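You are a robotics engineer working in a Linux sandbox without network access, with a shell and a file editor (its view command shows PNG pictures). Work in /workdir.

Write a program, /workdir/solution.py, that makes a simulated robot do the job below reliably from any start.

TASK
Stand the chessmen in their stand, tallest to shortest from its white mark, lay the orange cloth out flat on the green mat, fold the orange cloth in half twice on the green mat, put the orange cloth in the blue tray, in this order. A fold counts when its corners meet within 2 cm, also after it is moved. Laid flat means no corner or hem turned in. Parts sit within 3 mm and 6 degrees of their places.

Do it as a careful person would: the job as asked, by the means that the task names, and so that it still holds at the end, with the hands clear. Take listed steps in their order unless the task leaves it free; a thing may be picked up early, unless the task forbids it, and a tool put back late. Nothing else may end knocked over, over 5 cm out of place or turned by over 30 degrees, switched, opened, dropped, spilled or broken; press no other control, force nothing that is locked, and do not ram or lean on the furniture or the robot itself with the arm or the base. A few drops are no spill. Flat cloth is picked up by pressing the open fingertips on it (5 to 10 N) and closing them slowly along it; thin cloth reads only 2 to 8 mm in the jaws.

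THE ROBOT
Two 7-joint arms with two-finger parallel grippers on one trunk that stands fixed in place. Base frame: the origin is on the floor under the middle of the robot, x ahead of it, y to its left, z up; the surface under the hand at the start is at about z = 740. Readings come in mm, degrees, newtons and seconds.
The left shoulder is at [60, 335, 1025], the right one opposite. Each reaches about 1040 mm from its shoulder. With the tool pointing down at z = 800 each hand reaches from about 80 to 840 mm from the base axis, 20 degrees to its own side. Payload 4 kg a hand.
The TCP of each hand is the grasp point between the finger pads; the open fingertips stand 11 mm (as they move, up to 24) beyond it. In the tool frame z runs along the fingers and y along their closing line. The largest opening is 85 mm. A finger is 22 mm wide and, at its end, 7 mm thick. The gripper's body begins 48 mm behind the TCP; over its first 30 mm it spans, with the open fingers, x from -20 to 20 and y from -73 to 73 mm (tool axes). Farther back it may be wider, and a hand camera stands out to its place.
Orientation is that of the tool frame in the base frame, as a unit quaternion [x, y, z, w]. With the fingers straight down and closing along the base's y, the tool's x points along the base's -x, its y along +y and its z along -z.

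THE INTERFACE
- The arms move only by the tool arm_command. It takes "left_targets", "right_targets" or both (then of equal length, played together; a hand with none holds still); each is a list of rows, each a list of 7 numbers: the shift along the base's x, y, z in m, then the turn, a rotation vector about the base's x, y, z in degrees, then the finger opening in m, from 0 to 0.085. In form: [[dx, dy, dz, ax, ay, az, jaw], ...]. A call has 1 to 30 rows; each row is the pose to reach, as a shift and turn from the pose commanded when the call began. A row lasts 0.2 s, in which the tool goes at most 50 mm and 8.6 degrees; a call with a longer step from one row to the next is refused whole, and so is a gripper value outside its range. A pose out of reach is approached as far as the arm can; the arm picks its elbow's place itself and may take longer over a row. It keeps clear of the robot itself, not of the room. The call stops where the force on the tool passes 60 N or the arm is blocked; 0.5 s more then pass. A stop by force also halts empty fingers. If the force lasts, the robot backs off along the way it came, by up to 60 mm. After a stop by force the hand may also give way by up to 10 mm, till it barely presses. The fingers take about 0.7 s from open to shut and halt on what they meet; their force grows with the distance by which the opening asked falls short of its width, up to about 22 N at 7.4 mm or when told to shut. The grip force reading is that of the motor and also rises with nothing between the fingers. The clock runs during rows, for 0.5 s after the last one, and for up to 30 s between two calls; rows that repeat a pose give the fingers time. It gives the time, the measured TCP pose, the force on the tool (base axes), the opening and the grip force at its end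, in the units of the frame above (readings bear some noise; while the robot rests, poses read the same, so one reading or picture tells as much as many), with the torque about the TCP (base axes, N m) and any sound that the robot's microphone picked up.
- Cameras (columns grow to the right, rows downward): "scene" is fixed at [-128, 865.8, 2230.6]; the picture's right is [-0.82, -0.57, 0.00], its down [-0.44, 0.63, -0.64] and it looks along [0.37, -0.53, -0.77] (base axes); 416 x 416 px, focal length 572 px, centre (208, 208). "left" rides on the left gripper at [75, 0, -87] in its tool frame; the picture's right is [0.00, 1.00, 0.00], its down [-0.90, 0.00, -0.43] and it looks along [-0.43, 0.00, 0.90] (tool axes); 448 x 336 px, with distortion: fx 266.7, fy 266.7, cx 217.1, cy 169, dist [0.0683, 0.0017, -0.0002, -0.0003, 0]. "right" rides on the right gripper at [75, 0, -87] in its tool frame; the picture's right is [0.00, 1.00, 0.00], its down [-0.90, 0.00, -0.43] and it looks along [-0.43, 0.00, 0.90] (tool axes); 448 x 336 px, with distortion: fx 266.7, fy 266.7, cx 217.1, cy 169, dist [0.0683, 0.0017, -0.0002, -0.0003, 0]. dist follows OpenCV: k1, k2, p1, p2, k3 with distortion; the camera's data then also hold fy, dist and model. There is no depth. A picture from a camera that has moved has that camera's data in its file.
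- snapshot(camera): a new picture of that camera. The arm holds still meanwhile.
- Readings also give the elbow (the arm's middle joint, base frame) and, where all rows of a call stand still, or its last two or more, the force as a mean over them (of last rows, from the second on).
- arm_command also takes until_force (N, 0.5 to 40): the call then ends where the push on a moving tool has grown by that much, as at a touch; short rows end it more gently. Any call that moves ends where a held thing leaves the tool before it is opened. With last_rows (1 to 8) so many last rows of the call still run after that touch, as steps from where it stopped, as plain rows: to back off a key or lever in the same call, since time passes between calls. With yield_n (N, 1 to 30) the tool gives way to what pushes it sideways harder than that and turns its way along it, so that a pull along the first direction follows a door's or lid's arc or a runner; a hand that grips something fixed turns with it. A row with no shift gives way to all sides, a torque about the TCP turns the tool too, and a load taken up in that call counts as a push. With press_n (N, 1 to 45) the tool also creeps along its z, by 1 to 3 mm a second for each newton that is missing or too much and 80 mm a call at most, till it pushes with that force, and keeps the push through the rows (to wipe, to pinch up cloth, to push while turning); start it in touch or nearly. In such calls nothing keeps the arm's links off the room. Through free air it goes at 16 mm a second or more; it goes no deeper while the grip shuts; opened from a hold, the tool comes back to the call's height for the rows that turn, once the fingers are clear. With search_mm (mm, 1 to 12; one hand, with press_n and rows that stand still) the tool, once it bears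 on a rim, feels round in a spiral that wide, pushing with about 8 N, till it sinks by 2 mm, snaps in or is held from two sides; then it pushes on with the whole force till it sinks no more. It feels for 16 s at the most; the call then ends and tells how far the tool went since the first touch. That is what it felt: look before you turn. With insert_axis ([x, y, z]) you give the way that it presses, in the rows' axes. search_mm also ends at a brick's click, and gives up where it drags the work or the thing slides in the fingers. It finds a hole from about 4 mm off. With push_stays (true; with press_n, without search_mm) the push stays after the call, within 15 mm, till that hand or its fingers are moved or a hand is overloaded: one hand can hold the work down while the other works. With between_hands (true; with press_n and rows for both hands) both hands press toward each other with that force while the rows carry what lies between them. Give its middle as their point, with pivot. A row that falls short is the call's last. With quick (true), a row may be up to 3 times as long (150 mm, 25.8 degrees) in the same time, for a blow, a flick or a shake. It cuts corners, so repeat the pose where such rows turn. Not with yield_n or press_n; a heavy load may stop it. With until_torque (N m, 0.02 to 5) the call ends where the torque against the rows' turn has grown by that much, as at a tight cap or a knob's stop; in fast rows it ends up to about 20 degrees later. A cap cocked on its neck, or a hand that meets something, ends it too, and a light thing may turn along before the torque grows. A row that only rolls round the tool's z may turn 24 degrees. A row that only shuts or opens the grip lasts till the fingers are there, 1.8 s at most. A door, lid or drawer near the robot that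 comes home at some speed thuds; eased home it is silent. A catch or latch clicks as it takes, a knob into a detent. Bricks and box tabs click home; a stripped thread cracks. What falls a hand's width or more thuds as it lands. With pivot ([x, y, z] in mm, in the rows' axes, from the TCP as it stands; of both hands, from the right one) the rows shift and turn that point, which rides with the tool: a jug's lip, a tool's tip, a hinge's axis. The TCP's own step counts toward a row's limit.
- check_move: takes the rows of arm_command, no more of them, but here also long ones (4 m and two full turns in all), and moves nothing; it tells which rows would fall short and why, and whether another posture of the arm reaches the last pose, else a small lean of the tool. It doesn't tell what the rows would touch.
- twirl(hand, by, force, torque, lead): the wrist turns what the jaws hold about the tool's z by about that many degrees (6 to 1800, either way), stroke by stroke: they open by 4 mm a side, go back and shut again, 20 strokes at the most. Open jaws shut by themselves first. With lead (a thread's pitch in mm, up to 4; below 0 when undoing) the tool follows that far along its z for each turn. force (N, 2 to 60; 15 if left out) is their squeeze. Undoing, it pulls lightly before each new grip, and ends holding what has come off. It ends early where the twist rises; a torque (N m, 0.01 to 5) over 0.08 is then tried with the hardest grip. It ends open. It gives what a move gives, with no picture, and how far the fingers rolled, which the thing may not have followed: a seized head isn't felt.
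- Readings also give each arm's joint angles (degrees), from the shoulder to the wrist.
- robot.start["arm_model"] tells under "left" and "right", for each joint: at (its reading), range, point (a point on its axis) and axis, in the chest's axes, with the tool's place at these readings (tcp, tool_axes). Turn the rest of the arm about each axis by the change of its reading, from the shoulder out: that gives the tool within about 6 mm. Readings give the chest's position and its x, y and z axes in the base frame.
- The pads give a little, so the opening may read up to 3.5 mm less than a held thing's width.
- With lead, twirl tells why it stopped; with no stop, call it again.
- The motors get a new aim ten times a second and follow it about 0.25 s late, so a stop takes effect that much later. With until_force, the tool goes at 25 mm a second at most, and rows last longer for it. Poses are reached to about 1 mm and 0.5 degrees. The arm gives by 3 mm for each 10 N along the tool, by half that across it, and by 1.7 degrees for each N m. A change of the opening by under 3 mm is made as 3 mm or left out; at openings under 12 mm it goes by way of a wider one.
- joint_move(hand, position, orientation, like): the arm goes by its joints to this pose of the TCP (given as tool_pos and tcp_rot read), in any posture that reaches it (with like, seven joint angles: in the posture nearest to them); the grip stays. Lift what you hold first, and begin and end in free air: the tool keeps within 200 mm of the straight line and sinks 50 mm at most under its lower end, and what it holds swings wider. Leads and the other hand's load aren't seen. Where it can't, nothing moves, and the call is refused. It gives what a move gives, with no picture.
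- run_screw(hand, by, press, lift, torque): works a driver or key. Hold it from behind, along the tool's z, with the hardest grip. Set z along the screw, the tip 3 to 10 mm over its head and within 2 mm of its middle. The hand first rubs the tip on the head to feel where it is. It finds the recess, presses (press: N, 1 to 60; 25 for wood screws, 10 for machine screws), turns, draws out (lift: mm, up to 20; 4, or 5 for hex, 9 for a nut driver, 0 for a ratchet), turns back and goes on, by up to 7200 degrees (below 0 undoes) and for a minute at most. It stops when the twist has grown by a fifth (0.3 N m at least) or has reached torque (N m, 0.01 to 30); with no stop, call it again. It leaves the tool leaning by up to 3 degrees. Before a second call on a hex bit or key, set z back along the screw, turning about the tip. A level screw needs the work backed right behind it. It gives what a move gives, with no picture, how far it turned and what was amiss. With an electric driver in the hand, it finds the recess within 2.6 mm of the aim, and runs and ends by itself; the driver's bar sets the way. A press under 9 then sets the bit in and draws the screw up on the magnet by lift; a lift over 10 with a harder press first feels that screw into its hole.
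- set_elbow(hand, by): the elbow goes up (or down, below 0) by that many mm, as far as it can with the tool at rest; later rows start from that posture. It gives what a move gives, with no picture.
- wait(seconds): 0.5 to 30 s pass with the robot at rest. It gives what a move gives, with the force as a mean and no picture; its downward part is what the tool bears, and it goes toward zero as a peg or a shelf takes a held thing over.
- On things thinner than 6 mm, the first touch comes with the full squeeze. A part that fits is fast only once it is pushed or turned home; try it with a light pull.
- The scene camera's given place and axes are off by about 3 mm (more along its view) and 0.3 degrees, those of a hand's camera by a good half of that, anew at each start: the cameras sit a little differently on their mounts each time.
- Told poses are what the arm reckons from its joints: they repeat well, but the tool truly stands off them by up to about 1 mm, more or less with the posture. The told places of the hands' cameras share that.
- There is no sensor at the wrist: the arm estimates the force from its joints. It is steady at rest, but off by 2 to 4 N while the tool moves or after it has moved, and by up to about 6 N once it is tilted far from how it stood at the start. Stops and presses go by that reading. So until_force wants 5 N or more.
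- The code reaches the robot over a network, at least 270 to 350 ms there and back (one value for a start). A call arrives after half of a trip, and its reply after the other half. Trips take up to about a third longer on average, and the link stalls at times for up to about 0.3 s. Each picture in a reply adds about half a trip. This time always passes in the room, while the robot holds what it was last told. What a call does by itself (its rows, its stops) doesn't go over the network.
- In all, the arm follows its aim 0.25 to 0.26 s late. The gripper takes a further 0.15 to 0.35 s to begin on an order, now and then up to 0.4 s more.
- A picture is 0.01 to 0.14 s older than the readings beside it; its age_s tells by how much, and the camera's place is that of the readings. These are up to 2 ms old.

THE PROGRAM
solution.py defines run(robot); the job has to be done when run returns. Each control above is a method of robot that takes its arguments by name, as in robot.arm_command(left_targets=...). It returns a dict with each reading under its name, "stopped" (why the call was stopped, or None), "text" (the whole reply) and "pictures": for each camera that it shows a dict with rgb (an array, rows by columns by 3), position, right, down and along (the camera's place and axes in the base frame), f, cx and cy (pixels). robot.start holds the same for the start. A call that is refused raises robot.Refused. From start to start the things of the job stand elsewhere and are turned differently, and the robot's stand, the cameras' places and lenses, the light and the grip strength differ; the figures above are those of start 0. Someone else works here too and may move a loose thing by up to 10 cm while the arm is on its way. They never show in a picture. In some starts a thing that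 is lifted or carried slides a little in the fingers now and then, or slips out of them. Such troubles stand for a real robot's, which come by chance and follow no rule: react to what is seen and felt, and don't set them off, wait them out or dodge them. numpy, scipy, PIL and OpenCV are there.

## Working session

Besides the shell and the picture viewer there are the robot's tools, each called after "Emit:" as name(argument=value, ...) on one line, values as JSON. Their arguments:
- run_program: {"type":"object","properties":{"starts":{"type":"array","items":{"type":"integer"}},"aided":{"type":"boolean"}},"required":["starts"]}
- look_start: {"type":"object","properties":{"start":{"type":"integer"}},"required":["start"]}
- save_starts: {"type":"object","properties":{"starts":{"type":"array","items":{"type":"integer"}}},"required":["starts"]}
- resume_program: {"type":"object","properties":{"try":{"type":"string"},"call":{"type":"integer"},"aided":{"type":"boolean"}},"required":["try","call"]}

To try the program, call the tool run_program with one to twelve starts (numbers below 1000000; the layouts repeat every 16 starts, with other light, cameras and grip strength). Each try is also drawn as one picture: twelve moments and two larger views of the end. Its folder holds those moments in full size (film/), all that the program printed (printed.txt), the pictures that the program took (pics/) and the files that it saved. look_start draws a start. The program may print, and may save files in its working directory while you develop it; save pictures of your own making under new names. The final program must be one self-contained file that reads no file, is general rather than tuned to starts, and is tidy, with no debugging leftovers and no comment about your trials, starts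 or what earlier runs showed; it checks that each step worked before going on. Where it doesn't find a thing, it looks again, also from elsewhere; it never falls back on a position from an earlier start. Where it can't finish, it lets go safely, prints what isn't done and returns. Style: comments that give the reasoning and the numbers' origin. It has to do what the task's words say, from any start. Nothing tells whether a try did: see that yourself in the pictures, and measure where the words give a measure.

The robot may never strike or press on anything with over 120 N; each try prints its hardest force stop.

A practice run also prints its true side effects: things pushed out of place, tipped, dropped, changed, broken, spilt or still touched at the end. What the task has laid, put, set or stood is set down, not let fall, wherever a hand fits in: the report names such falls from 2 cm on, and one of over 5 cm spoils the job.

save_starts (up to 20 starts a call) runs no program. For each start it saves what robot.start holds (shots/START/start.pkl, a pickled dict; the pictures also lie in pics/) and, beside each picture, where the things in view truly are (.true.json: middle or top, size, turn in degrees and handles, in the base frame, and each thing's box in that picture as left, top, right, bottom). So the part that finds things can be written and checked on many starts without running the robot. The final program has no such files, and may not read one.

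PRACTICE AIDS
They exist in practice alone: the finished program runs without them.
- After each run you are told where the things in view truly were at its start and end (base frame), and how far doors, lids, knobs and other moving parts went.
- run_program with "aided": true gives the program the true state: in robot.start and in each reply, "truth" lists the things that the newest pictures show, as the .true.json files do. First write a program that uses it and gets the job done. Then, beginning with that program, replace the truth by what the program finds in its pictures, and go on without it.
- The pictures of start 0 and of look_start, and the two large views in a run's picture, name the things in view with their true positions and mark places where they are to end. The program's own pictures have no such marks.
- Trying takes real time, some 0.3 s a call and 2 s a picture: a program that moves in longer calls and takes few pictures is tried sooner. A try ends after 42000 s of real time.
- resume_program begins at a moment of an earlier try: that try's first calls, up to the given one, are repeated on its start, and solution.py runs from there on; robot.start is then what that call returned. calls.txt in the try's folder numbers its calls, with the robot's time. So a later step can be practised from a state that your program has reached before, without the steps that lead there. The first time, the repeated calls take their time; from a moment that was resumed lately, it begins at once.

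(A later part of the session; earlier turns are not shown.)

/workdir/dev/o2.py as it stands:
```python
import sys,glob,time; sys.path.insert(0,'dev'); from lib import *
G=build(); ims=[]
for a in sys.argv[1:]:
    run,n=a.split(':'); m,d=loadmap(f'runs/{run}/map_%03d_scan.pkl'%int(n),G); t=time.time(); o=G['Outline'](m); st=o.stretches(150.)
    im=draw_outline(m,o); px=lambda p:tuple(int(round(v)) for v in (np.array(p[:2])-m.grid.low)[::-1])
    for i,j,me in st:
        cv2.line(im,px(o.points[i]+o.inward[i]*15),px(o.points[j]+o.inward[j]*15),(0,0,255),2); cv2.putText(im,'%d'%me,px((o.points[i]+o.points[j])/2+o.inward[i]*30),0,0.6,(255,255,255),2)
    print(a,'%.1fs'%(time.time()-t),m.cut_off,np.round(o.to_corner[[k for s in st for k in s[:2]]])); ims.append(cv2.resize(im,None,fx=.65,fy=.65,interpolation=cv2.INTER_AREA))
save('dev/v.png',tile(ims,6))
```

Emit:
run_program(starts=[0,1,3,4,6,10,11,13,14,2], aided=true)

```text
start 0: the program ran to its end; ended at 237 s after 101 calls; force stops 0; side effects: none; picture: runs/038_start0/film.png
truly, at the start (base frame, mm): walnut display stand middle [554.0, 265.0, 750.0], turned -87.0 degrees; brass king middle [433.0, 175.0, 780.0], turned -81.0 degrees; brass queen middle [381.0, 147.0, 775.0], turned 129.0 degrees; brass bishop middle [622.0, 198.0, 770.0], turned -60.0 degrees; brass rook middle [492.0, 254.0, 765.0], turned 3.0 degrees; brass pawn middle [489.0, 160.0, 761.0], turned -56.0 degrees; brass pawn middle [449.0, 334.0, 761.0], turned 17.0 degrees; orange cloth middle [748.0, -397.0, 759.0], its own corners [[668.0, -360.0, 741.0], [669.0, -449.0, 754.0], [839.0, -386.0, 751.0], [753.0, -307.0, 746.0]], 31% lying open; green mat top [512.0, -80.0, 744.0], turned 90.0 degrees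; blue tray top [482.0, -406.0, 744.0], turned 93.0 degrees; blue tray middle [482.0, -406.0, 752.0], turned -87.0 degrees; chessmen leaflet middle [786.0, 220.0, 873.0], turned -90.0 degrees
truly, at the end (base frame, mm): walnut display stand middle [554.0, 265.0, 750.0], turned -87.0 degrees; brass king middle [433.0, 175.0, 780.0], turned -81.0 degrees; brass queen middle [381.0, 147.0, 775.0], turned 129.0 degrees; brass bishop middle [622.0, 198.0, 770.0], turned -60.0 degrees; brass rook middle [492.0, 254.0, 765.0], turned 3.0 degrees; brass pawn middle [489.0, 160.0, 761.0], turned -56.0 degrees; brass pawn middle [449.0, 334.0, 761.0], turned 17.0 degrees; orange cloth middle [517.0, -79.0, 745.0], its own corners [[666.0, -229.0, 745.0], [662.0, 66.0, 756.0], [372.0, 65.0, 745.0], [372.0, -225.0, 745.0]], 100% lying open; green mat top [512.0, -80.0, 744.0], turned 90.0 degrees; blue tray top [482.0, -406.0, 744.0], turned 93.0 degrees; blue tray middle [482.0, -406.0, 752.0], turned -87.0 degrees
flat 235.9

start 1: the program ran to its end; ended at 422 s after 187 calls; force stops 0; side effects: none; picture: runs/038_start1/film.png
truly, at the start (base frame, mm): walnut display stand middle [588.0, 250.0, 750.0], turned -93.0 degrees; brass king middle [432.0, 146.0, 780.0], turned -103.0 degrees; brass queen middle [446.0, 99.0, 775.0], turned 20.0 degrees; brass bishop middle [511.0, 252.0, 770.0], turned 147.0 degrees; brass rook middle [691.0, 120.0, 765.0], turned 0.0 degrees; brass pawn middle [395.0, 243.0, 761.0], turned -156.0 degrees; brass pawn middle [639.0, 93.0, 761.0], turned 7.0 degrees; orange cloth middle [746.0, -413.0, 760.0], its own corners [[632.0, -375.0, 763.0], [663.0, -449.0, 753.0], [861.0, -411.0, 741.0], [727.0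, -330.0, 754.0]], 29% lying open; green mat top [562.0, -130.0, 744.0], turned 90.0 degrees; blue tray top [492.0, -479.0, 744.0], turned 97.0 degrees; blue tray middle [492.0, -479.0, 752.0], turned -83.0 degrees; chessmen leaflet middle [836.0, 170.0, 873.0], turned -90.0 degrees
truly, at the end (base frame, mm): walnut display stand middle [588.0, 250.0, 750.0], turned -93.0 degrees; brass queen middle [446.0, 99.0, 775.0], turned 20.0 degrees; brass bishop middle [511.0, 252.0, 770.0], turned 147.0 degrees; orange cloth middle [622.0, -123.0, 757.0], its own corners [[484.0, -123.0, 751.0], [673.0, 22.0, 749.0], [700.0, -88.0, 775.0], [671.0, -278.0, 755.0]], 47% lying open; green mat top [562.0, -130.0, 744.0], turned 90.0 degrees; blue tray top [492.0, -479.0, 744.0], turned 97.0 degrees; blue tray middle [492.0, -479.0, 752.0], turned -83.0 degrees
time

start 3: the program ran to its end; ended at 439 s after 186 calls; force stops 0; side effects: none; picture: runs/038_start3/film.png
truly, at the start (base frame, mm): walnut display stand middle [556.0, 436.0, 750.0], turned 88.0 degrees; brass king middle [423.0, 389.0, 780.0], turned -68.0 degrees; brass queen middle [491.0, 298.0, 775.0], turned -144.0 degrees; brass bishop middle [433.0, 323.0, 770.0], turned 145.0 degrees; brass rook middle [494.0, 459.0, 765.0], turned 119.0 degrees; brass pawn middle [385.0, 316.0, 761.0], turned -42.0 degrees; brass pawn middle [375.0, 395.0, 761.0], turned 166.0 degrees; orange cloth middle [663.0, -273.0, 756.0], its own corners [[614.0, -178.0, 756.0], [564.0, -277.0, 741.0], [772.0, -310.0, 741.0], [747.0, -177.0, 741.0]], 38% lying open; green mat top [462.0, 70.0, 744.0], turned 90.0 degrees; blue tray top [413.0, -266.0, 744.0], turned 76.0 degrees; chessmen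 leaflet middle [736.0, 370.0, 873.0], turned -90.0 degrees; blue tray middle [413.0, -266.0, 752.0], turned -104.0 degrees
truly, at the end (base frame, mm): walnut display stand middle [556.0, 436.0, 750.0], turned 88.0 degrees; brass king middle [423.0, 389.0, 780.0], turned -68.0 degrees; brass queen middle [491.0, 298.0, 775.0], turned -144.0 degrees; brass bishop middle [433.0, 323.0, 770.0], turned 145.0 degrees; brass rook middle [494.0, 459.0, 765.0], turned 119.0 degrees; brass pawn middle [385.0, 316.0, 761.0], turned -42.0 degrees; brass pawn middle [375.0, 395.0, 761.0], turned 166.0 degrees; orange cloth middle [467.0, 79.0, 745.0], its own corners [[327.0, 226.0, 745.0], [317.0, -64.0, 745.0], [611.0, -72.0, 745.0], [611.0, 221.0, 762.0]], 99% lying open; green mat top [462.0, 70.0, 744.0], turned 90.0 degrees; blue tray top [413.0, -266.0, 744.0], turned 76.0 degrees; blue tray middle [413.0, -266.0, 752.0], turned -104.0 degrees
time

start 4: the program ran to its end; ended at 239 s after 106 calls; force stops 0; side effects: none; picture: runs/038_start4/film.png
truly, at the start (base frame, mm): walnut display stand middle [528.0, 311.0, 750.0], turned -90.0 degrees; brass king middle [463.0, 319.0, 780.0], turned -123.0 degrees; brass queen middle [442.0, 188.0, 775.0], turned 179.0 degrees; brass bishop middle [415.0, 465.0, 770.0], turned 173.0 degrees; brass rook middle [634.0, 236.0, 765.0], turned 156.0 degrees; brass pawn middle [340.0, 376.0, 761.0], turned -86.0 degrees; brass pawn middle [399.0, 210.0, 761.0], turned 177.0 degrees; orange cloth middle [715.0, -356.0, 758.0], its own corners [[630.0, -298.0, 755.0], [624.0, -395.0, 753.0], [807.0, -354.0, 741.0], [764.0, -252.0, 741.0]], 32% lying open; green mat top [512.0, -30.0,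 744.0], turned 90.0 degrees; blue tray top [466.0, -359.0, 744.0], turned 103.0 degrees; blue tray middle [466.0, -359.0, 752.0], turned -77.0 degrees; chessmen leaflet middle [786.0, 270.0, 873.0], turned -90.0 degrees
truly, at the end (base frame, mm): walnut display stand middle [528.0, 311.0, 750.0], turned -90.0 degrees; brass king middle [463.0, 319.0, 780.0], turned -123.0 degrees; brass queen middle [442.0, 188.0, 775.0], turned 179.0 degrees; brass bishop middle [415.0, 465.0, 770.0], turned 173.0 degrees; brass rook middle [634.0, 236.0, 765.0], turned 156.0 degrees; brass pawn middle [340.0, 376.0, 761.0], turned -86.0 degrees; brass pawn middle [399.0, 210.0, 761.0], turned 177.0 degrees; orange cloth middle [517.0, -35.0, 745.0], its own corners [[373.0, -187.0, 749.0], [368.0, 107.0, 745.0], [664.0, 115.0, 748.0], [662.0, -178.0, 757.0]], 100% lying open; green mat top [512.0, -30.0, 744.0], turned 90.0 degrees; blue tray top [466.0, -359.0, 744.0], turned 103.0 degrees; blue tray middle [466.0, -359.0, 752.0], turned -77.0 degrees
flat 238.8

start 6: the program ran to its end; ended at 250 s after 121 calls; force stops 0; side effects: none; picture: runs/038_start6/film.png
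truly, at the start (base frame, mm): walnut display stand middle [638.0, 326.0, 750.0], turned -91.0 degrees; brass king middle [523.0, 222.0, 780.0], turned -88.0 degrees; brass queen middle [444.0, 397.0, 775.0], turned 146.0 degrees; brass bishop middle [724.0, 190.0, 770.0], turned -25.0 degrees; brass rook middle [546.0, 325.0, 765.0], turned 95.0 degrees; brass pawn middle [461.0, 261.0, 761.0], turned 45.0 degrees; brass pawn middle [699.0, 392.0, 761.0], turned -19.0 degrees; orange cloth middle [808.0, -363.0, 758.0], its own corners [[738.0, -312.0, 744.0], [715.0, -395.0, 756.0], [905.0, -367.0, 742.0], [885.0, -251.0, 741.0]], 34% lying open; green mat top [612.0, -30.0, 744.0], turned 90.0 degrees; blue tray top [559.0, -392.0, 744.0], turned 71.0 degrees; blue tray middle [559.0, -392.0, 752.0], turned -109.0 degrees; chessmen leaflet middle [886.0, 270.0, 873.0], turned -90.0 degrees
truly, at the end (base frame, mm): walnut display stand middle [638.0, 326.0, 750.0], turned -91.0 degrees; brass king middle [523.0, 222.0, 780.0], turned -88.0 degrees; brass queen middle [444.0, 397.0, 775.0], turned 146.0 degrees; brass bishop middle [724.0, 190.0, 770.0], turned -25.0 degrees; brass rook middle [546.0, 325.0, 765.0], turned 95.0 degrees; brass pawn middle [461.0, 261.0, 761.0], turned 45.0 degrees; brass pawn middle [699.0, 392.0, 761.0], turned -19.0 degrees; orange cloth middle [613.0, -32.0, 745.0], its own corners [[763.0, -177.0, 745.0], [759.0, 117.0, 756.0], [465.0, 109.0, 745.0], [468.0, -181.0, 745.0]], 100% lying open; green mat top [612.0, -30.0, 744.0], turned 90.0 degrees; blue tray top [559.0, -392.0, 744.0], turned 71.0 degrees; chessmen leaflet middle [886.0, 270.0, 873.0], turned -90.0 degrees; blue tray middle [559.0, -392.0, 752.0], turned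 -109.0 degrees
flat 249.2

start 10: the program ran to its end; ended at 424 s after 176 calls; force stops 0; side effects: polishing cloth is still touched; picture: runs/038_start10/film.png
truly, at the start (base frame, mm): walnut display stand middle [637.0, 288.0, 750.0], turned -81.0 degrees; brass king middle [475.0, 138.0, 780.0], turned -68.0 degrees; brass queen middle [476.0, 380.0, 775.0], turned 122.0 degrees; brass bishop middle [550.0, 230.0, 770.0], turned -24.0 degrees; brass rook middle [550.0, 143.0, 765.0], turned 138.0 degrees; brass pawn middle [481.0, 196.0, 761.0], turned 138.0 degrees; brass pawn middle [460.0, 331.0, 761.0], turned -11.0 degrees; orange cloth middle [835.0, -335.0, 758.0], its own corners [[755.0, -290.0, 749.0], [752.0, -386.0, 751.0], [936.0, -330.0, 741.0], [875.0, -206.0, 741.0]], 35% lying open; green mat top [612.0, -80.0, 744.0], turned 90.0 degrees; blue tray top [556.0, -390.0, 744.0], turned 85.0 degrees; blue tray middle [556.0, -390.0, 752.0], turned -95.0 degrees
truly, at the end (base frame, mm): walnut display stand middle [637.0, 288.0, 750.0], turned -81.0 degrees; brass king middle [475.0, 138.0, 780.0], turned -68.0 degrees; brass queen middle [476.0, 380.0, 775.0], turned 122.0 degrees; brass bishop middle [550.0, 230.0, 770.0], turned -24.0 degrees; brass rook middle [550.0, 143.0, 765.0], turned 138.0 degrees; brass pawn middle [481.0, 196.0, 761.0], turned 138.0 degrees; brass pawn middle [460.0, 331.0, 761.0], turned -11.0 degrees; orange cloth middle [656.0, -161.0, 756.0], its own corners [[480.0, -84.0, 745.0], [679.0, -189.0, 745.0], [790.0, -263.0, 790.0], [555.0, -153.0, 751.0]], 37% lying open; green mat top [612.0, -80.0, 744.0], turned 90.0 degrees; blue tray top [556.0, -390.0, 744.0], turned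 85.0 degrees; blue tray middle [556.0, -390.0, 752.0], turned -95.0 degrees; chessmen leaflet middle [886.0, 220.0, 873.0], turned -90.0 degrees
time

start 11: the program ran to its end; ended at 323 s after 138 calls; force stops 0; side effects: none; picture: runs/038_start11/film.png
truly, at the start (base frame, mm): walnut display stand middle [603.0, 321.0, 750.0], turned -92.0 degrees; brass king middle [528.0, 257.0, 780.0], turned -113.0 degrees; brass queen middle [675.0, 309.0, 775.0], turned 61.0 degrees; brass bishop middle [497.0, 357.0, 770.0], turned 107.0 degrees; brass rook middle [509.0, 404.0, 765.0], turned -150.0 degrees; brass pawn middle [488.0, 209.0, 761.0], turned 68.0 degrees; brass pawn middle [432.0, 379.0, 761.0], turned 122.0 degrees; orange cloth middle [775.0, -300.0, 757.0], its own corners [[711.0, -237.0, 744.0], [679.0, -324.0, 754.0], [867.0, -311.0, 741.0], [822.0, -199.0, 742.0]], 32% lying open; green mat top [562.0, -30.0, 744.0], turned 90.0 degrees; blue tray top [511.0, -360.0, 744.0], turned 94.0 degrees; blue tray middle [511.0, -360.0, 752.0], turned -86.0 degrees
truly, at the end (base frame, mm): walnut display stand middle [603.0, 321.0, 750.0], turned -92.0 degrees; brass king middle [528.0, 257.0, 780.0], turned -113.0 degrees; brass queen middle [675.0, 309.0, 775.0], turned 61.0 degrees; brass bishop middle [497.0, 357.0, 770.0], turned 107.0 degrees; brass rook middle [509.0, 404.0, 765.0], turned -150.0 degrees; brass pawn middle [488.0, 209.0, 761.0], turned 68.0 degrees; brass pawn middle [432.0, 379.0, 761.0], turned 122.0 degrees; orange cloth middle [567.0, -35.0, 745.0], its own corners [[709.0, 112.0, 759.0], [418.0, 109.0, 754.0], [422.0, -186.0, 745.0], [712.0, -176.0, 750.0]], 100% lying open; green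 mat top [562.0, -30.0, 744.0], turned 90.0 degrees; blue tray top [511.0, -360.0, 744.0], turned 94.0 degrees; blue tray middle [511.0, -360.0, 752.0], turned -86.0 degrees
flat 321.9

start 13: the program ran to its end; ended at 339 s after 141 calls; force stops 0; side effects: none; picture: runs/038_start13/film.png
truly, at the start (base frame, mm): walnut display stand middle [526.0, 282.0, 750.0], turned -90.0 degrees; brass king middle [452.0, 253.0, 780.0], turned -95.0 degrees; brass queen middle [369.0, 173.0, 775.0], turned -166.0 degrees; brass bishop middle [319.0, 184.0, 770.0], turned 99.0 degrees; brass rook middle [377.0, 296.0, 765.0], turned 82.0 degrees; brass pawn middle [384.0, 125.0, 761.0], turned -10.0 degrees; brass pawn middle [346.0, 224.0, 761.0], turned -69.0 degrees; orange cloth middle [657.0, -364.0, 759.0], its own corners [[540.0, -345.0, 741.0], [588.0, -419.0, 755.0], [703.0, -331.0, 770.0], [669.0, -264.0, 748.0]], 26% lying open; green mat top [462.0, -80.0, 744.0], turned 90.0 degrees; blue tray top [425.0, -435.0, 744.0], turned 82.0 degrees; blue tray middle [425.0, -435.0, 752.0], turned -98.0 degrees; chessmen leaflet middle [736.0, 220.0, 873.0], turned -90.0 degrees
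truly, at the end (base frame, mm): walnut display stand middle [526.0, 282.0, 750.0], turned -90.0 degrees; brass king middle [452.0, 253.0, 780.0], turned -95.0 degrees; brass queen middle [369.0, 173.0, 775.0], turned -166.0 degrees; brass bishop middle [319.0, 184.0, 770.0], turned 99.0 degrees; brass rook middle [377.0, 296.0, 765.0], turned 82.0 degrees; brass pawn middle [384.0, 125.0, 761.0], turned -10.0 degrees; brass pawn middle [346.0, 224.0, 761.0], turned -69.0 degrees; orange cloth middle [458.0, -80.0, 746.0], its own corners [[305.0, 54.0, 745.0], [584.0, 62.0, 755.0], [617.0, -217.0, 745.0], [321.0, -237.0, 748.0]], 98% lying open; green mat top [462.0, -80.0, 744.0], turned 90.0 degrees; blue tray top [425.0, -435.0, 744.0], turned 82.0 degrees; blue tray middle [425.0, -435.0, 752.0], turned -98.0 degrees
flat 338.0

start 14: the program ran to its end; ended at 437 s after 170 calls; force stops 0; side effects: none; picture: runs/038_start14/film.png
truly, at the start (base frame, mm): walnut display stand middle [583.0, 457.0, 750.0], turned 78.0 degrees; brass king middle [429.0, 284.0, 780.0], turned -89.0 degrees; brass queen middle [639.0, 286.0, 775.0], turned 62.0 degrees; brass bishop middle [485.0, 311.0, 770.0], turned -155.0 degrees; brass rook middle [464.0, 428.0, 765.0], turned -13.0 degrees; brass pawn middle [605.0, 216.0, 761.0], turned -40.0 degrees; brass pawn middle [437.0, 513.0, 761.0], turned 89.0 degrees; orange cloth middle [818.0, -307.0, 757.0], its own corners [[725.0, -247.0, 741.0], [720.0, -333.0, 758.0], [920.0, -340.0, 741.0], [826.0, -214.0, 744.0]], 32% lying open; green mat top [562.0, 20.0, 744.0], turned 90.0 degrees; blue tray top [508.0, -329.0, 744.0], turned 73.0 degrees; blue tray middle [508.0, -329.0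, 752.0], turned -107.0 degrees
truly, at the end (base frame, mm): walnut display stand middle [583.0, 457.0, 750.0], turned 78.0 degrees; brass king middle [429.0, 284.0, 780.0], turned -89.0 degrees; brass queen middle [639.0, 286.0, 775.0], turned 62.0 degrees; brass bishop middle [485.0, 311.0, 770.0], turned -155.0 degrees; brass rook middle [464.0, 428.0, 765.0], turned -13.0 degrees; brass pawn middle [605.0, 216.0, 761.0], turned -40.0 degrees; brass pawn middle [437.0, 513.0, 761.0], turned 89.0 degrees; orange cloth middle [642.0, 54.0, 751.0], its own corners [[727.0, -124.0, 750.0], [580.0, 90.0, 747.0], [527.0, 199.0, 745.0], [558.0, 8.0, 745.0]], 44% lying open; green mat top [562.0, 20.0, 744.0], turned 90.0 degrees; blue tray top [508.0, -329.0, 744.0], turned 73.0 degrees; blue tray middle [508.0, -329.0, 752.0], turned -107.0 degrees
time

start 2: the program ran to its end; ended at 284 s after 119 calls; force stops 0; side effects: none; picture: runs/038_start2/film.png
truly, at the start (base frame, mm): walnut display stand middle [564.0, 392.0, 750.0], turned -107.0 degrees; brass king middle [429.0, 331.0, 780.0], turned -112.0 degrees; brass queen middle [379.0, 227.0, 775.0], turned -27.0 degrees; brass bishop middle [470.0, 264.0, 770.0], turned 26.0 degrees; brass rook middle [381.0, 334.0, 765.0], turned -32.0 degrees; brass pawn middle [333.0, 231.0, 761.0], turned 56.0 degrees; brass pawn middle [425.0, 479.0, 761.0], turned -101.0 degrees; orange cloth middle [726.0, -320.0, 758.0], its own corners [[649.0, -272.0, 743.0], [640.0, -360.0, 753.0], [825.0, -323.0, 743.0], [736.0, -219.0, 743.0]], 32% lying open; green mat top [512.0, 20.0, 744.0], turned 90.0 degrees; blue tray top [431.0, -339.0, 744.0], turned 94.0 degrees; blue tray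 middle [431.0, -339.0, 752.0], turned -86.0 degrees; chessmen leaflet middle [786.0, 320.0, 873.0], turned -90.0 degrees
truly, at the end (base frame, mm): walnut display stand middle [564.0, 392.0, 750.0], turned -107.0 degrees; brass king middle [429.0, 331.0, 780.0], turned -112.0 degrees; brass queen middle [379.0, 227.0, 775.0], turned -27.0 degrees; brass bishop middle [470.0, 264.0, 770.0], turned 26.0 degrees; brass rook middle [381.0, 334.0, 765.0], turned -32.0 degrees; brass pawn middle [333.0, 231.0, 761.0], turned 56.0 degrees; brass pawn middle [425.0, 479.0, 761.0], turned -101.0 degrees; orange cloth middle [514.0, 26.0, 745.0], its own corners [[661.0, -124.0, 748.0], [364.0, -121.0, 745.0], [371.0, 175.0, 745.0], [659.0, 169.0, 762.0]], 100% lying open; green mat top [512.0, 20.0, 744.0], turned 90.0 degrees; blue tray top [431.0, -339.0, 744.0], turned 94.0 degrees; blue tray middle [431.0, -339.0, 752.0], turned -86.0 degrees
flat 283.0
```

```bash
cd /workdir; C=10 python3 dev/seq.py 038 0.42 0 4 6 2 11 13; cp dev/v.png dev/v2.png; C=10 python3 dev/seq.py 038 0.42 1 3 10 14; grep -c MISSED runs/038*/log.txt; grep -h "LOOK" runs/038*/log.txt | cut -c1-80 | sort | uniq -c
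```

```text
(1086, 1810, 3)
(724, 1810, 3)
runs/038_start0/log.txt:0
runs/038_start1/log.txt:0
runs/038_start10/log.txt:1
runs/038_start11/log.txt:0
runs/038_start13/log.txt:1
runs/038_start14/log.txt:0
runs/038_start2/log.txt:0
runs/038_start3/log.txt:3
runs/038_start4/log.txt:1
runs/038_start6/log.txt:0
      6 LOOK AGAIN the cloth isn't all on the mat
      1 LOOK AGAIN there is no room beside the right hand
```

View /workdir/dev/v2.png

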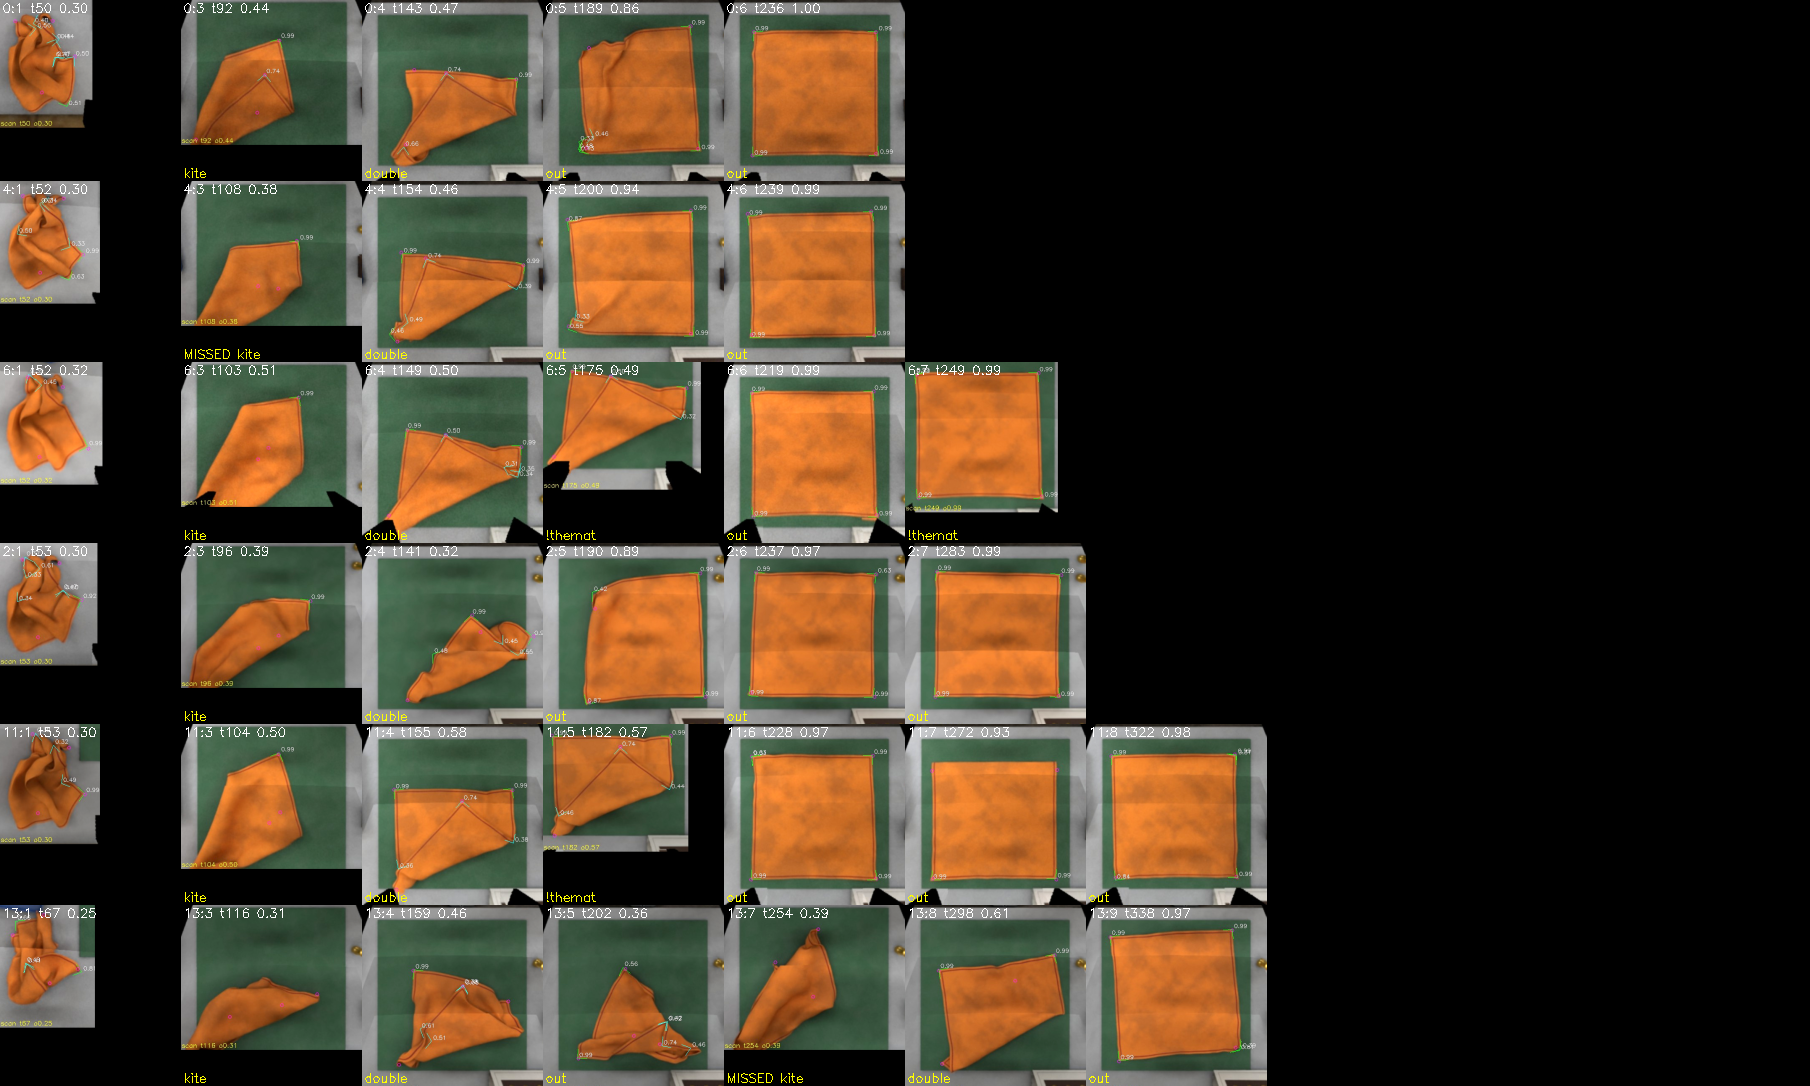

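View /workdir/dev/v.png

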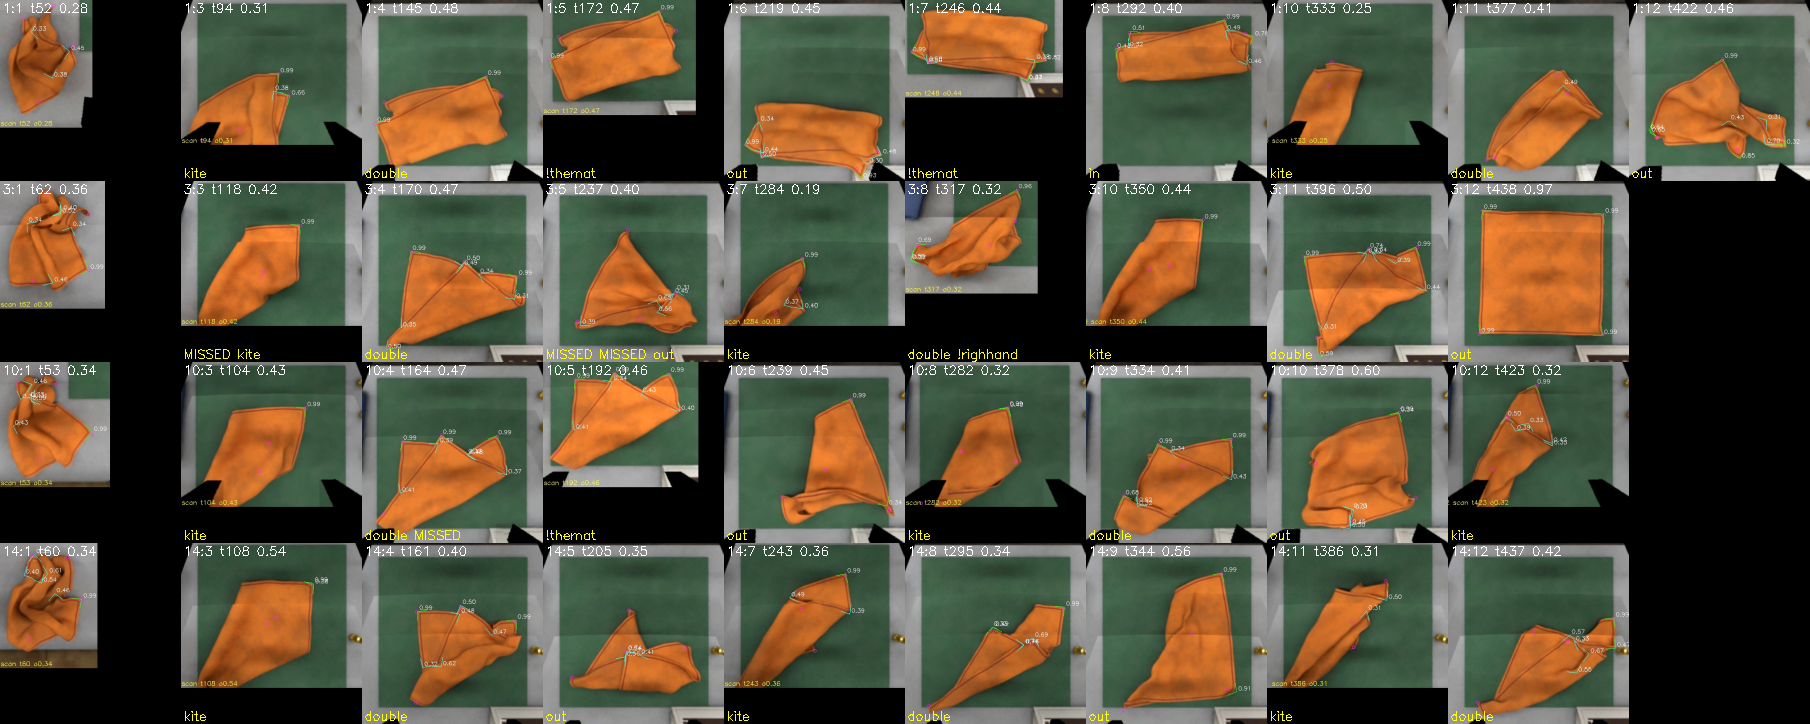

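```bash
cd /workdir && python3 dev/o2.py 038_start3:4 038_start14:4 038_start13:4 038_start10:5 038_start10:9 038_start14:8 038_start1:5 038_start10:6 038_start10:10 038_start14:9 038_start2:4 038_start0:4; grep -h "^double\|^lay\|   hem" runs/038_start{3,14,10}/log.txt | cut -c1-100
```

```text
038_start3:4 0.3s False [ 23.  23.  22. 187.]
038_start14:4 0.2s False [23. 24.]
038_start13:4 0.2s False [275.  22.]
038_start10:5 0.1s False [ 23. 178.]
038_start10:9 0.2s False [21. 72.]
038_start14:8 0.2s False [182. 381.]
038_start1:5 0.1s False [35. 72.]
038_start10:6 0.2s False [272.  22.  60. 305.]
038_start10:10 0.2s False [336. 233.]
038_start14:9 0.2s False [  9.  23. 248.  11.]
038_start2:4 0.1s False [ 20. 235.]
038_start0:4 0.2s False [ 22. 245.]
double [0.00 1.00 1.50 2.50 8.00]
lay True 245.87 [True True]
double [52.36 46.59 47.11 39.09 23.75]
double [0.00 1.00 1.50 2.50 8.00]
lay True 251.93 [True True]
double [0.00 1.00 1.50 2.50 8.00]
lay True 246.53 [True True]
double [0.00 1.00 5.50 2.50 8.00]
lay True 224.40 [False False]
double [4.00 5.00 5.50 6.50 12.00]
double [0.00 1.00 1.50 2.50 8.00]
lay True 221.89 [True False]
double [1.00 1.00 1.50 2.50 8.00]
lay True 246.84 [True False]
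```

View /workdir/dev/v.png

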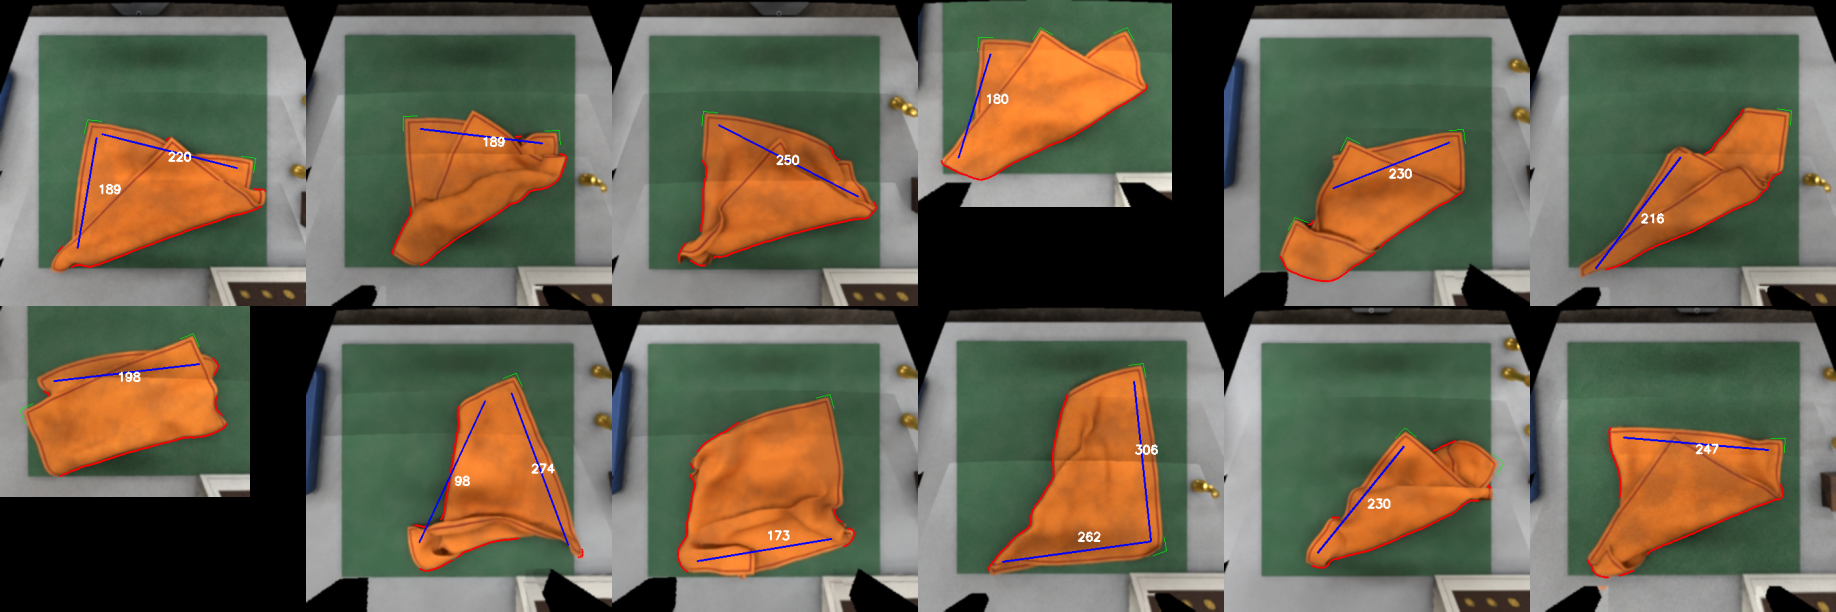

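```bash
cd /workdir && ls runs/023_start0 runs/021_start0 | head -30; for r in 020 021 023; do f=$(ls runs/${r}_start0/*.py 2>/dev/null | head -1); echo "== $f"; [ -n "$f" ] && sed -n '/^def sweep2/,$p' $f | sed -n '14,$p' | cut -c1-200; done; grep -v "^ *>" runs/023_start0/printed.txt | cut -c1-210 | head -30
```

```text
runs/021_start0:
calls.txt
film
film.png
pics
printed.txt
solution.py

runs/023_start0:
calls.txt
film
film.png
pics
printed.txt
solution.py
== runs/020_start0/solution.py
== runs/021_start0/solution.py
== runs/023_start0/solution.py
start t253 | [[381,-230,755],[372,-237,745],[379,-222,745],[387,-218,745]] top768 0.27
above t261 r [446,-98,826] F[-0.2,0.4,0.8] w45.6/0.0 | [[381,-230,755],[372,-237,745],[379,-222,745],[387,-218,745]] top768 0.27
touch t264 r [447,-98,767] F[0.2,0.1,10.0] w46.0/1.0 | [[381,-230,755],[372,-237,745],[379,-222,745],[387,-218,745]] top769 0.26
closed t267 r [448,-120,771] F[-1.3,-0.6,10.4] w4.0/21.9 | [[375,-228,752],[368,-234,745],[375,-218,746],[385,-215,745]] top776 0.23
lift t271 r [447,-193,919] F[1.4,0.0,-0.2] w3.6/21.8 | [[379,-213,790],[391,-192,767],[387,-186,784],[398,-187,783]] top923 0.09
turned t278 r [467,-117,924] F[0.3,-0.2,0.2] w3.6/22.4 | [[534,-97,792],[517,-113,766],[521,-120,783],[517,-126,788]] top927 0.09
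trail t282 r [472,-217,815] F[1.0,0.4,0.7] w3.6/22.2 | [[541,-120,745],[522,-106,745],[525,-150,745],[516,-156,745]] top818 0.2
over t285 r [479,-357,813] F[1.0,1.8,-0.1] w3.6/21.9 | [[545,-255,745],[530,-231,745],[525,-250,745],[520,-260,745]] top816 0.23
down t288 r [484,-447,774] F[1.2,2.7,2.3] w3.6/21.3 | [[554,-338,747],[537,-313,745],[531,-329,746],[525,-334,745]] top781 0.24
open t291 r [485,-465,774] F[2.5,0.5,-0.5] w45.2/0.1 | [[555,-351,746],[537,-327,745],[531,-342,746],[526,-347,745]] top772 0.28
end t295 r [520,-406,920] F[-0.1,-0.3,-0.1] w85.2/0.0 | [[555,-351,746],[537,-327,745],[531,-342,746],[526,-347,745]] top772 0.28
```

```bash
cd /workdir && for r in 016 020 021 023; do echo "== $r"; sed -n '/^def run/,$p' runs/${r}_start0/solution.py | cut -c1-220; done; for r in 016 020 021; do echo == $r; cut -c1-190 runs/${r}_start0/printed.txt | tail -9; done
```

```text
== 016
def run(robot):
    b=Bot(robot)
    b.snap('left'); c=corners(b)
    path(b,{'left':[([450,40,900],down(90),20)],'right':[([450,-190,900],down(-90),20)]})
    spread(b,{'left':(np.array([455,45]),90,np.array([19,0])),'right':(np.array([455,-190]),-90,np.array([30,0]))},press=3)
    park(b); c=corners(b); print('miss',c[1]-c[0],c[2]-c[3])
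    path(b,{'left':[([450,40,900],down(90),20)],'right':[([450,-190,900],down(-90),20)]})
    spread(b,{'left':(c[1,:2]+[25,-22],90,np.array([-15,0])),'right':(c[2,:2]+[25,22],-90,np.array([-15,0]))},press=3)
    park(b); c=corners(b); print('miss',c[1]-c[0],c[2]-c[3])
== 020
def run(robot):
    a=Arms(robot); snap(a,'left'); u=np.array([0,-1.]); X=np.array([1.,0])
    print(a.pose('left').yaw,a.pose('right').yaw)
    G={'left':(np.array([402,72.]),u,Pose((0,0,0),0,-u*2.5)),'right':(np.array([505,70.]),u,Pose((0,0,0),-180,-u*2+X*12))}
    a.follow({'left':[Pose((400,100,950),0,jaw=45)],'right':[Pose((560,-200,950),-180,jaw=45)]})
    P=sweep(a,G); print(a.read['left_joint angles'],a.read['right_joint angles'],a.pose('left').yaw,a.pose('right').yaw); snap(a,'left'); snap(a,'right')
    T={'left':np.array([404,-220+38.]),'right':np.array([505,-220+38.])}
    def w(fs): return {h:[G[h][2].but(jaw=0).with_tips(P[h]+(T[h]-P[h])*f,z) for f,z in fs] for h in G}
    a.follow(w([(0.05,766),(0.4,850)]),step=25); show(a,'mid',*G); snap(a,'left')
    a.follow(w([(0.6,850),(0.93,775),(1,754)]),step=25); show(a,'over',*G); snap(a,'left')
    a.follow({h:[a.pose(h).but(by=[0,-20,0],jaw=45)] for h in G},rest=3); show(a,'open',*G); snap(a,'left')
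    a.follow({h:[a.pose(h).but(by=[0,-15,10]),a.pose(h).but(by=[0,-15,100])] for h in G},step=20); show(a,'up',*G)
    a.follow({'left':[Pose((400,-140,920),0)],'right':[Pose((560,-400,1000),-120)]}); snap(a,'left'); show(a,'end')
== 021
def run(robot):
    a=Arms(robot); snap(a,'left'); show(a,'start')
    # pat the curled corner
    a.follow({'left':[Pose((400,150,1000),20)],'right':[Pose((420,-300,950),-90,jaw=20)]})
    P=Pose((0,0,0),-90,jaw=20)
    a.move('right',P.with_tips((388,-210),800))
    a.move('right',P.with_tips((388,-210),749),step=15)
    a.shift({'right':[(0,0,0,20)]*4},press_n=6); show(a,'pat','right')
    a.move('right',P.with_tips((388,-210),860),step=20); snap(a,'right'); show(a,'up','right')
    u=np.array([0,-1.])
    a.move('right',Pose((447,-100,900),-180,jaw=45))
    G={'right':(np.array([447,-85.]),u,Pose((0,0,0),-180,-u*3.5))}
    snap(a,'right')
    Q=sweep(a,G)['right']; snap(a,'right')
    P=G['right'][2].but(jaw=0)
    a.move('right',P.with_tips(Q+u*20,790),P.with_tips(Q+u*90,900),step=25); snap(a,'right'); show(a,'lift','right'); snap(a,'left'); snap(a,'scene')
    T=np.array([482,-406+75-37.])
    a.move('right',P.with_tips(T+u*110,900),step=25); snap(a,'right'); show(a,'over','right')
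    a.move('right',P.with_tips(T+u*110,862),P.with_tips(T+u*60,820),step=15); snap(a,'right'); show(a,'half','right')
    a.move('right',P.with_tips(T+u*10,770),P.with_tips(T,750),step=15); snap(a,'right'); show(a,'down','right')
    a.move('right',a.pose('right').but(by=[0,18,0],jaw=45),rest=3); show(a,'open','right'); snap(a,'right')
    a.move('right',a.pose('right').but(by=[0,10,100]),step=20)
    a.move('right',Pose((520,-406,920),-180)); snap(a,'right'); show(a,'end','right')
== 023
def run(robot):
    a=Arms(robot); snap(a,'right'); show(a,'start')
    u=np.array([0,-1.])
    a.move('right',Pose((447,-100,900),0,jaw=45))
    G={'right':(np.array([447,-85.]),u,Pose((0,0,0),0,-u*3.5))}
    Q=sweep(a,G,op=45)['right']; snap(a,'right')
    P=Pose((0,0,0),0,jaw=0)
    a.move('right',P.with_tips(Q+u*10,790),P.with_tips(Q+u*70,900),step=25); snap(a,'right'); show(a,'lift','right')
    u=toward(-87); T=np.array([482,-406])+u*(75-37+3)
    P=Pose((0,0,0),-177,jaw=0)
    a.move('right',P.with_tips(T-u*330,900),step=20); snap(a,'right'); show(a,'turned','right')
    a.move('right',P.with_tips(T-u*320,865),P.with_tips(T-u*230,790),step=20); snap(a,'right'); show(a,'trail','right')
    a.move('right',P.with_tips(T-u*90,790),step=20); snap(a,'right'); show(a,'over','right')
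    a.move('right',P.with_tips(T-u*40,775),P.with_tips(T-u*10,756),P.with_tips(T,750),step=15); snap(a,'right'); show(a,'down','right')
    a.move('right',a.pose('right').but(by=[*(u*18),0],jaw=45),rest=3); show(a,'open','right'); snap(a,'right')
    a.move('right',a.pose('right').but(by=[0,-5,100]),step=20)
    a.move('right',Pose((520,-406,920),-180)); snap(a,'right'); show(a,'end','right')
== 016
spread t 199.5 right [484.8, -190.0, 770.6] F [-1.9, 0.4, 3.6] w 20.4 0.2 stop None | cloth ([[377.0, 75.0, 749.0], [373.0, 66.0, 766.0], [375.0, -221.0, 745.0], [384.0, -219.0, 745.0]], 766
up t 201.5 right [485.0, -189.7, 829.3] F [1.7, -0.1, 0.4] w 20.4 0.1 stop None | cloth ([[377.0, 75.0, 749.0], [373.0, 66.0, 766.0], [375.0, -221.0, 745.0], [384.0, -219.0, 745.0]], 766.0, 
park t 205.0 right [449.6, -380.7, 1000.4] F [1.6, 0.6, -0.1] w 85.2 0.2 stop None | cloth ([[377.0, 75.0, 749.0], [373.0, 66.0, 766.0], [375.0, -221.0, 745.0], [384.0, -219.0, 745.0]], 766.
miss [-4. -9. 17.] [-9. -2.  0.]
spread t 215.3 left [384.4, 43.8, 770.5] F [2.4, -0.7, 2.7] w 20.4 0.1 stop None | cloth ([[377.0, 75.0, 745.0], [354.0, 66.0, 759.0], [362.0, -226.0, 745.0], [384.0, -219.0, 745.0]], 761.0,
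spread t 215.3 right [385.3, -199.3, 770.8] F [3.3, -1.0, 2.6] w 20.4 1.0 stop None | cloth ([[377.0, 75.0, 745.0], [354.0, 66.0, 759.0], [362.0, -226.0, 745.0], [384.0, -219.0, 745.0]], 761
up t 216.6 right [384.3, -199.6, 830.2] F [1.3, -0.1, 0.3] w 20.0 0.1 stop None | cloth ([[377.0, 75.0, 747.0], [354.0, 66.0, 759.0], [361.0, -225.0, 745.0], [384.0, -219.0, 746.0]], 761.0, 
park t 220.6 right [449.9, -379.4, 999.6] F [1.0, 0.5, 0.2] w 84.8 0.1 stop None | cloth ([[377.0, 75.0, 747.0], [354.0, 66.0, 759.0], [361.0, -225.0, 745.0], [384.0, -219.0, 746.0]], 761.0,
miss [-23.  -9.  12.] [-23.  -6.  -1.]
== 020
above t217 l [402,58,827] F[0.7,-0.2,-1.3] w45.2/0.1 r [510,56,829] F[1.1,-0.3,0.6] w45.2/0.0 | [[377,75,749],[373,66,766],[375,-221,745],[384,-219,745]] top766 0.5
touch t220 l [402,58,767] F[-0.2,1.1,10.3] w46.0/1.4 r [510,56,768] F[2.5,-0.3,7.8] w46.0/1.1 | [[376,76,750],[378,67,766],[377,-216,745],[386,-217,745]] top778 0.49
closed t222 l [403,35,770] F[-0.8,1.6,12.2] w7.2/7.7 r [508,36,770] F[1.6,3.6,5.4] w2.4/21.7 | [[376,38,746],[387,22,785],[378,-216,745],[387,-217,745]] top785 0.44
[18.6, 45.5, -31.5, 106.4, 36.0, 35.8, 109.0] [34.3, 60.3, -4.5, 60.7, -1.8, 69.5, -35.8] -0.45836379150819084 -179.76966551819424
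mid t226 l [402,-51,868] F[-0.3,-0.5,-0.8] w3.2/21.9 r [508,-53,871] F[2.4,-0.9,-0.9] w2.4/21.9 | [[375,-49,844],[381,-66,880],[378,-216,745],[387,-217,745]] top881 0.31
over t230 l [404,-183,782] F[0.7,-0.8,2.9] w3.6/21.9 r [512,-183,781] F[2.4,-0.9,4.6] w2.4/21.3 | [[377,-181,758],[380,-196,793],[380,-218,745],[387,-217,745]] top793 0.24
open t232 l [404,-201,778] F[0.9,-0.5,-1.7] w45.2/0.0 r [511,-201,779] F[1.6,0.6,-0.2] w45.2/0.1 | [[379,-207,777],[376,-231,769],[378,-222,745],[387,-218,745]] top783 0.25
up t235 l [404,-216,879] F[0.2,-1.3,-1.8] w45.2/0.1 r [511,-216,880] F[2.2,0.7,-0.1] w45.2/0.1 | [[375,-223,769],[372,-237,745],[379,-222,745],[387,-218,745]] top770 0.27
end t238 | [[375,-223,769],[372,-237,745],[379,-222,745],[387,-218,745]] top770 0.27
== 021
above t255 r [447,-98,827] F[0.9,-1.1,1.1] w45.6/0.1 | [[381,-230,755],[372,-237,745],[379,-222,745],[387,-218,745]] top768 0.27
touch t258 r [448,-98,767] F[-0.3,-0.4,10.6] w46.4/1.4 | [[381,-230,755],[372,-237,745],[379,-222,745],[386,-218,745]] top769 0.26
closed t260 r [447,-118,770] F[-1.4,3.6,12.6] w4.0/21.9 | [[376,-226,752],[369,-233,745],[375,-218,746],[385,-215,745]] top775 0.23
lift t264 r [447,-211,917] F[0.9,0.7,1.0] w3.6/22.2 | [[382,-238,790],[399,-218,760],[389,-195,779],[390,-194,770]] top917 0.11
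over t268 r [482,-476,924] F[0.4,0.6,0.4] w3.6/21.7 | [[417,-506,797],[435,-492,766],[425,-465,785],[426,-464,776]] top924 0.11
half t272 r [481,-427,844] F[0.7,-0.6,0.2] w3.6/22.0 | [[416,-483,746],[435,-505,745],[418,-442,746],[425,-444,745]] top846 0.17
down t274 r [483,-367,776] F[-0.1,-2.2,6.8] w4.0/21.8 | [[417,-476,745],[434,-501,745],[418,-439,747],[425,-443,745]] top783 0.24
open t276 r [482,-348,773] F[1.6,0.3,1.4] w45.6/0.0 | [[414,-462,745],[429,-485,745],[418,-438,747],[427,-440,745]] top780 0.26
end t281 r [521,-406,920] F[0.6,1.5,0.4] w85.2/0.0 | [[414,-462,745],[429,-485,745],[418,-438,747],[427,-440,745]] top780 0.27
```

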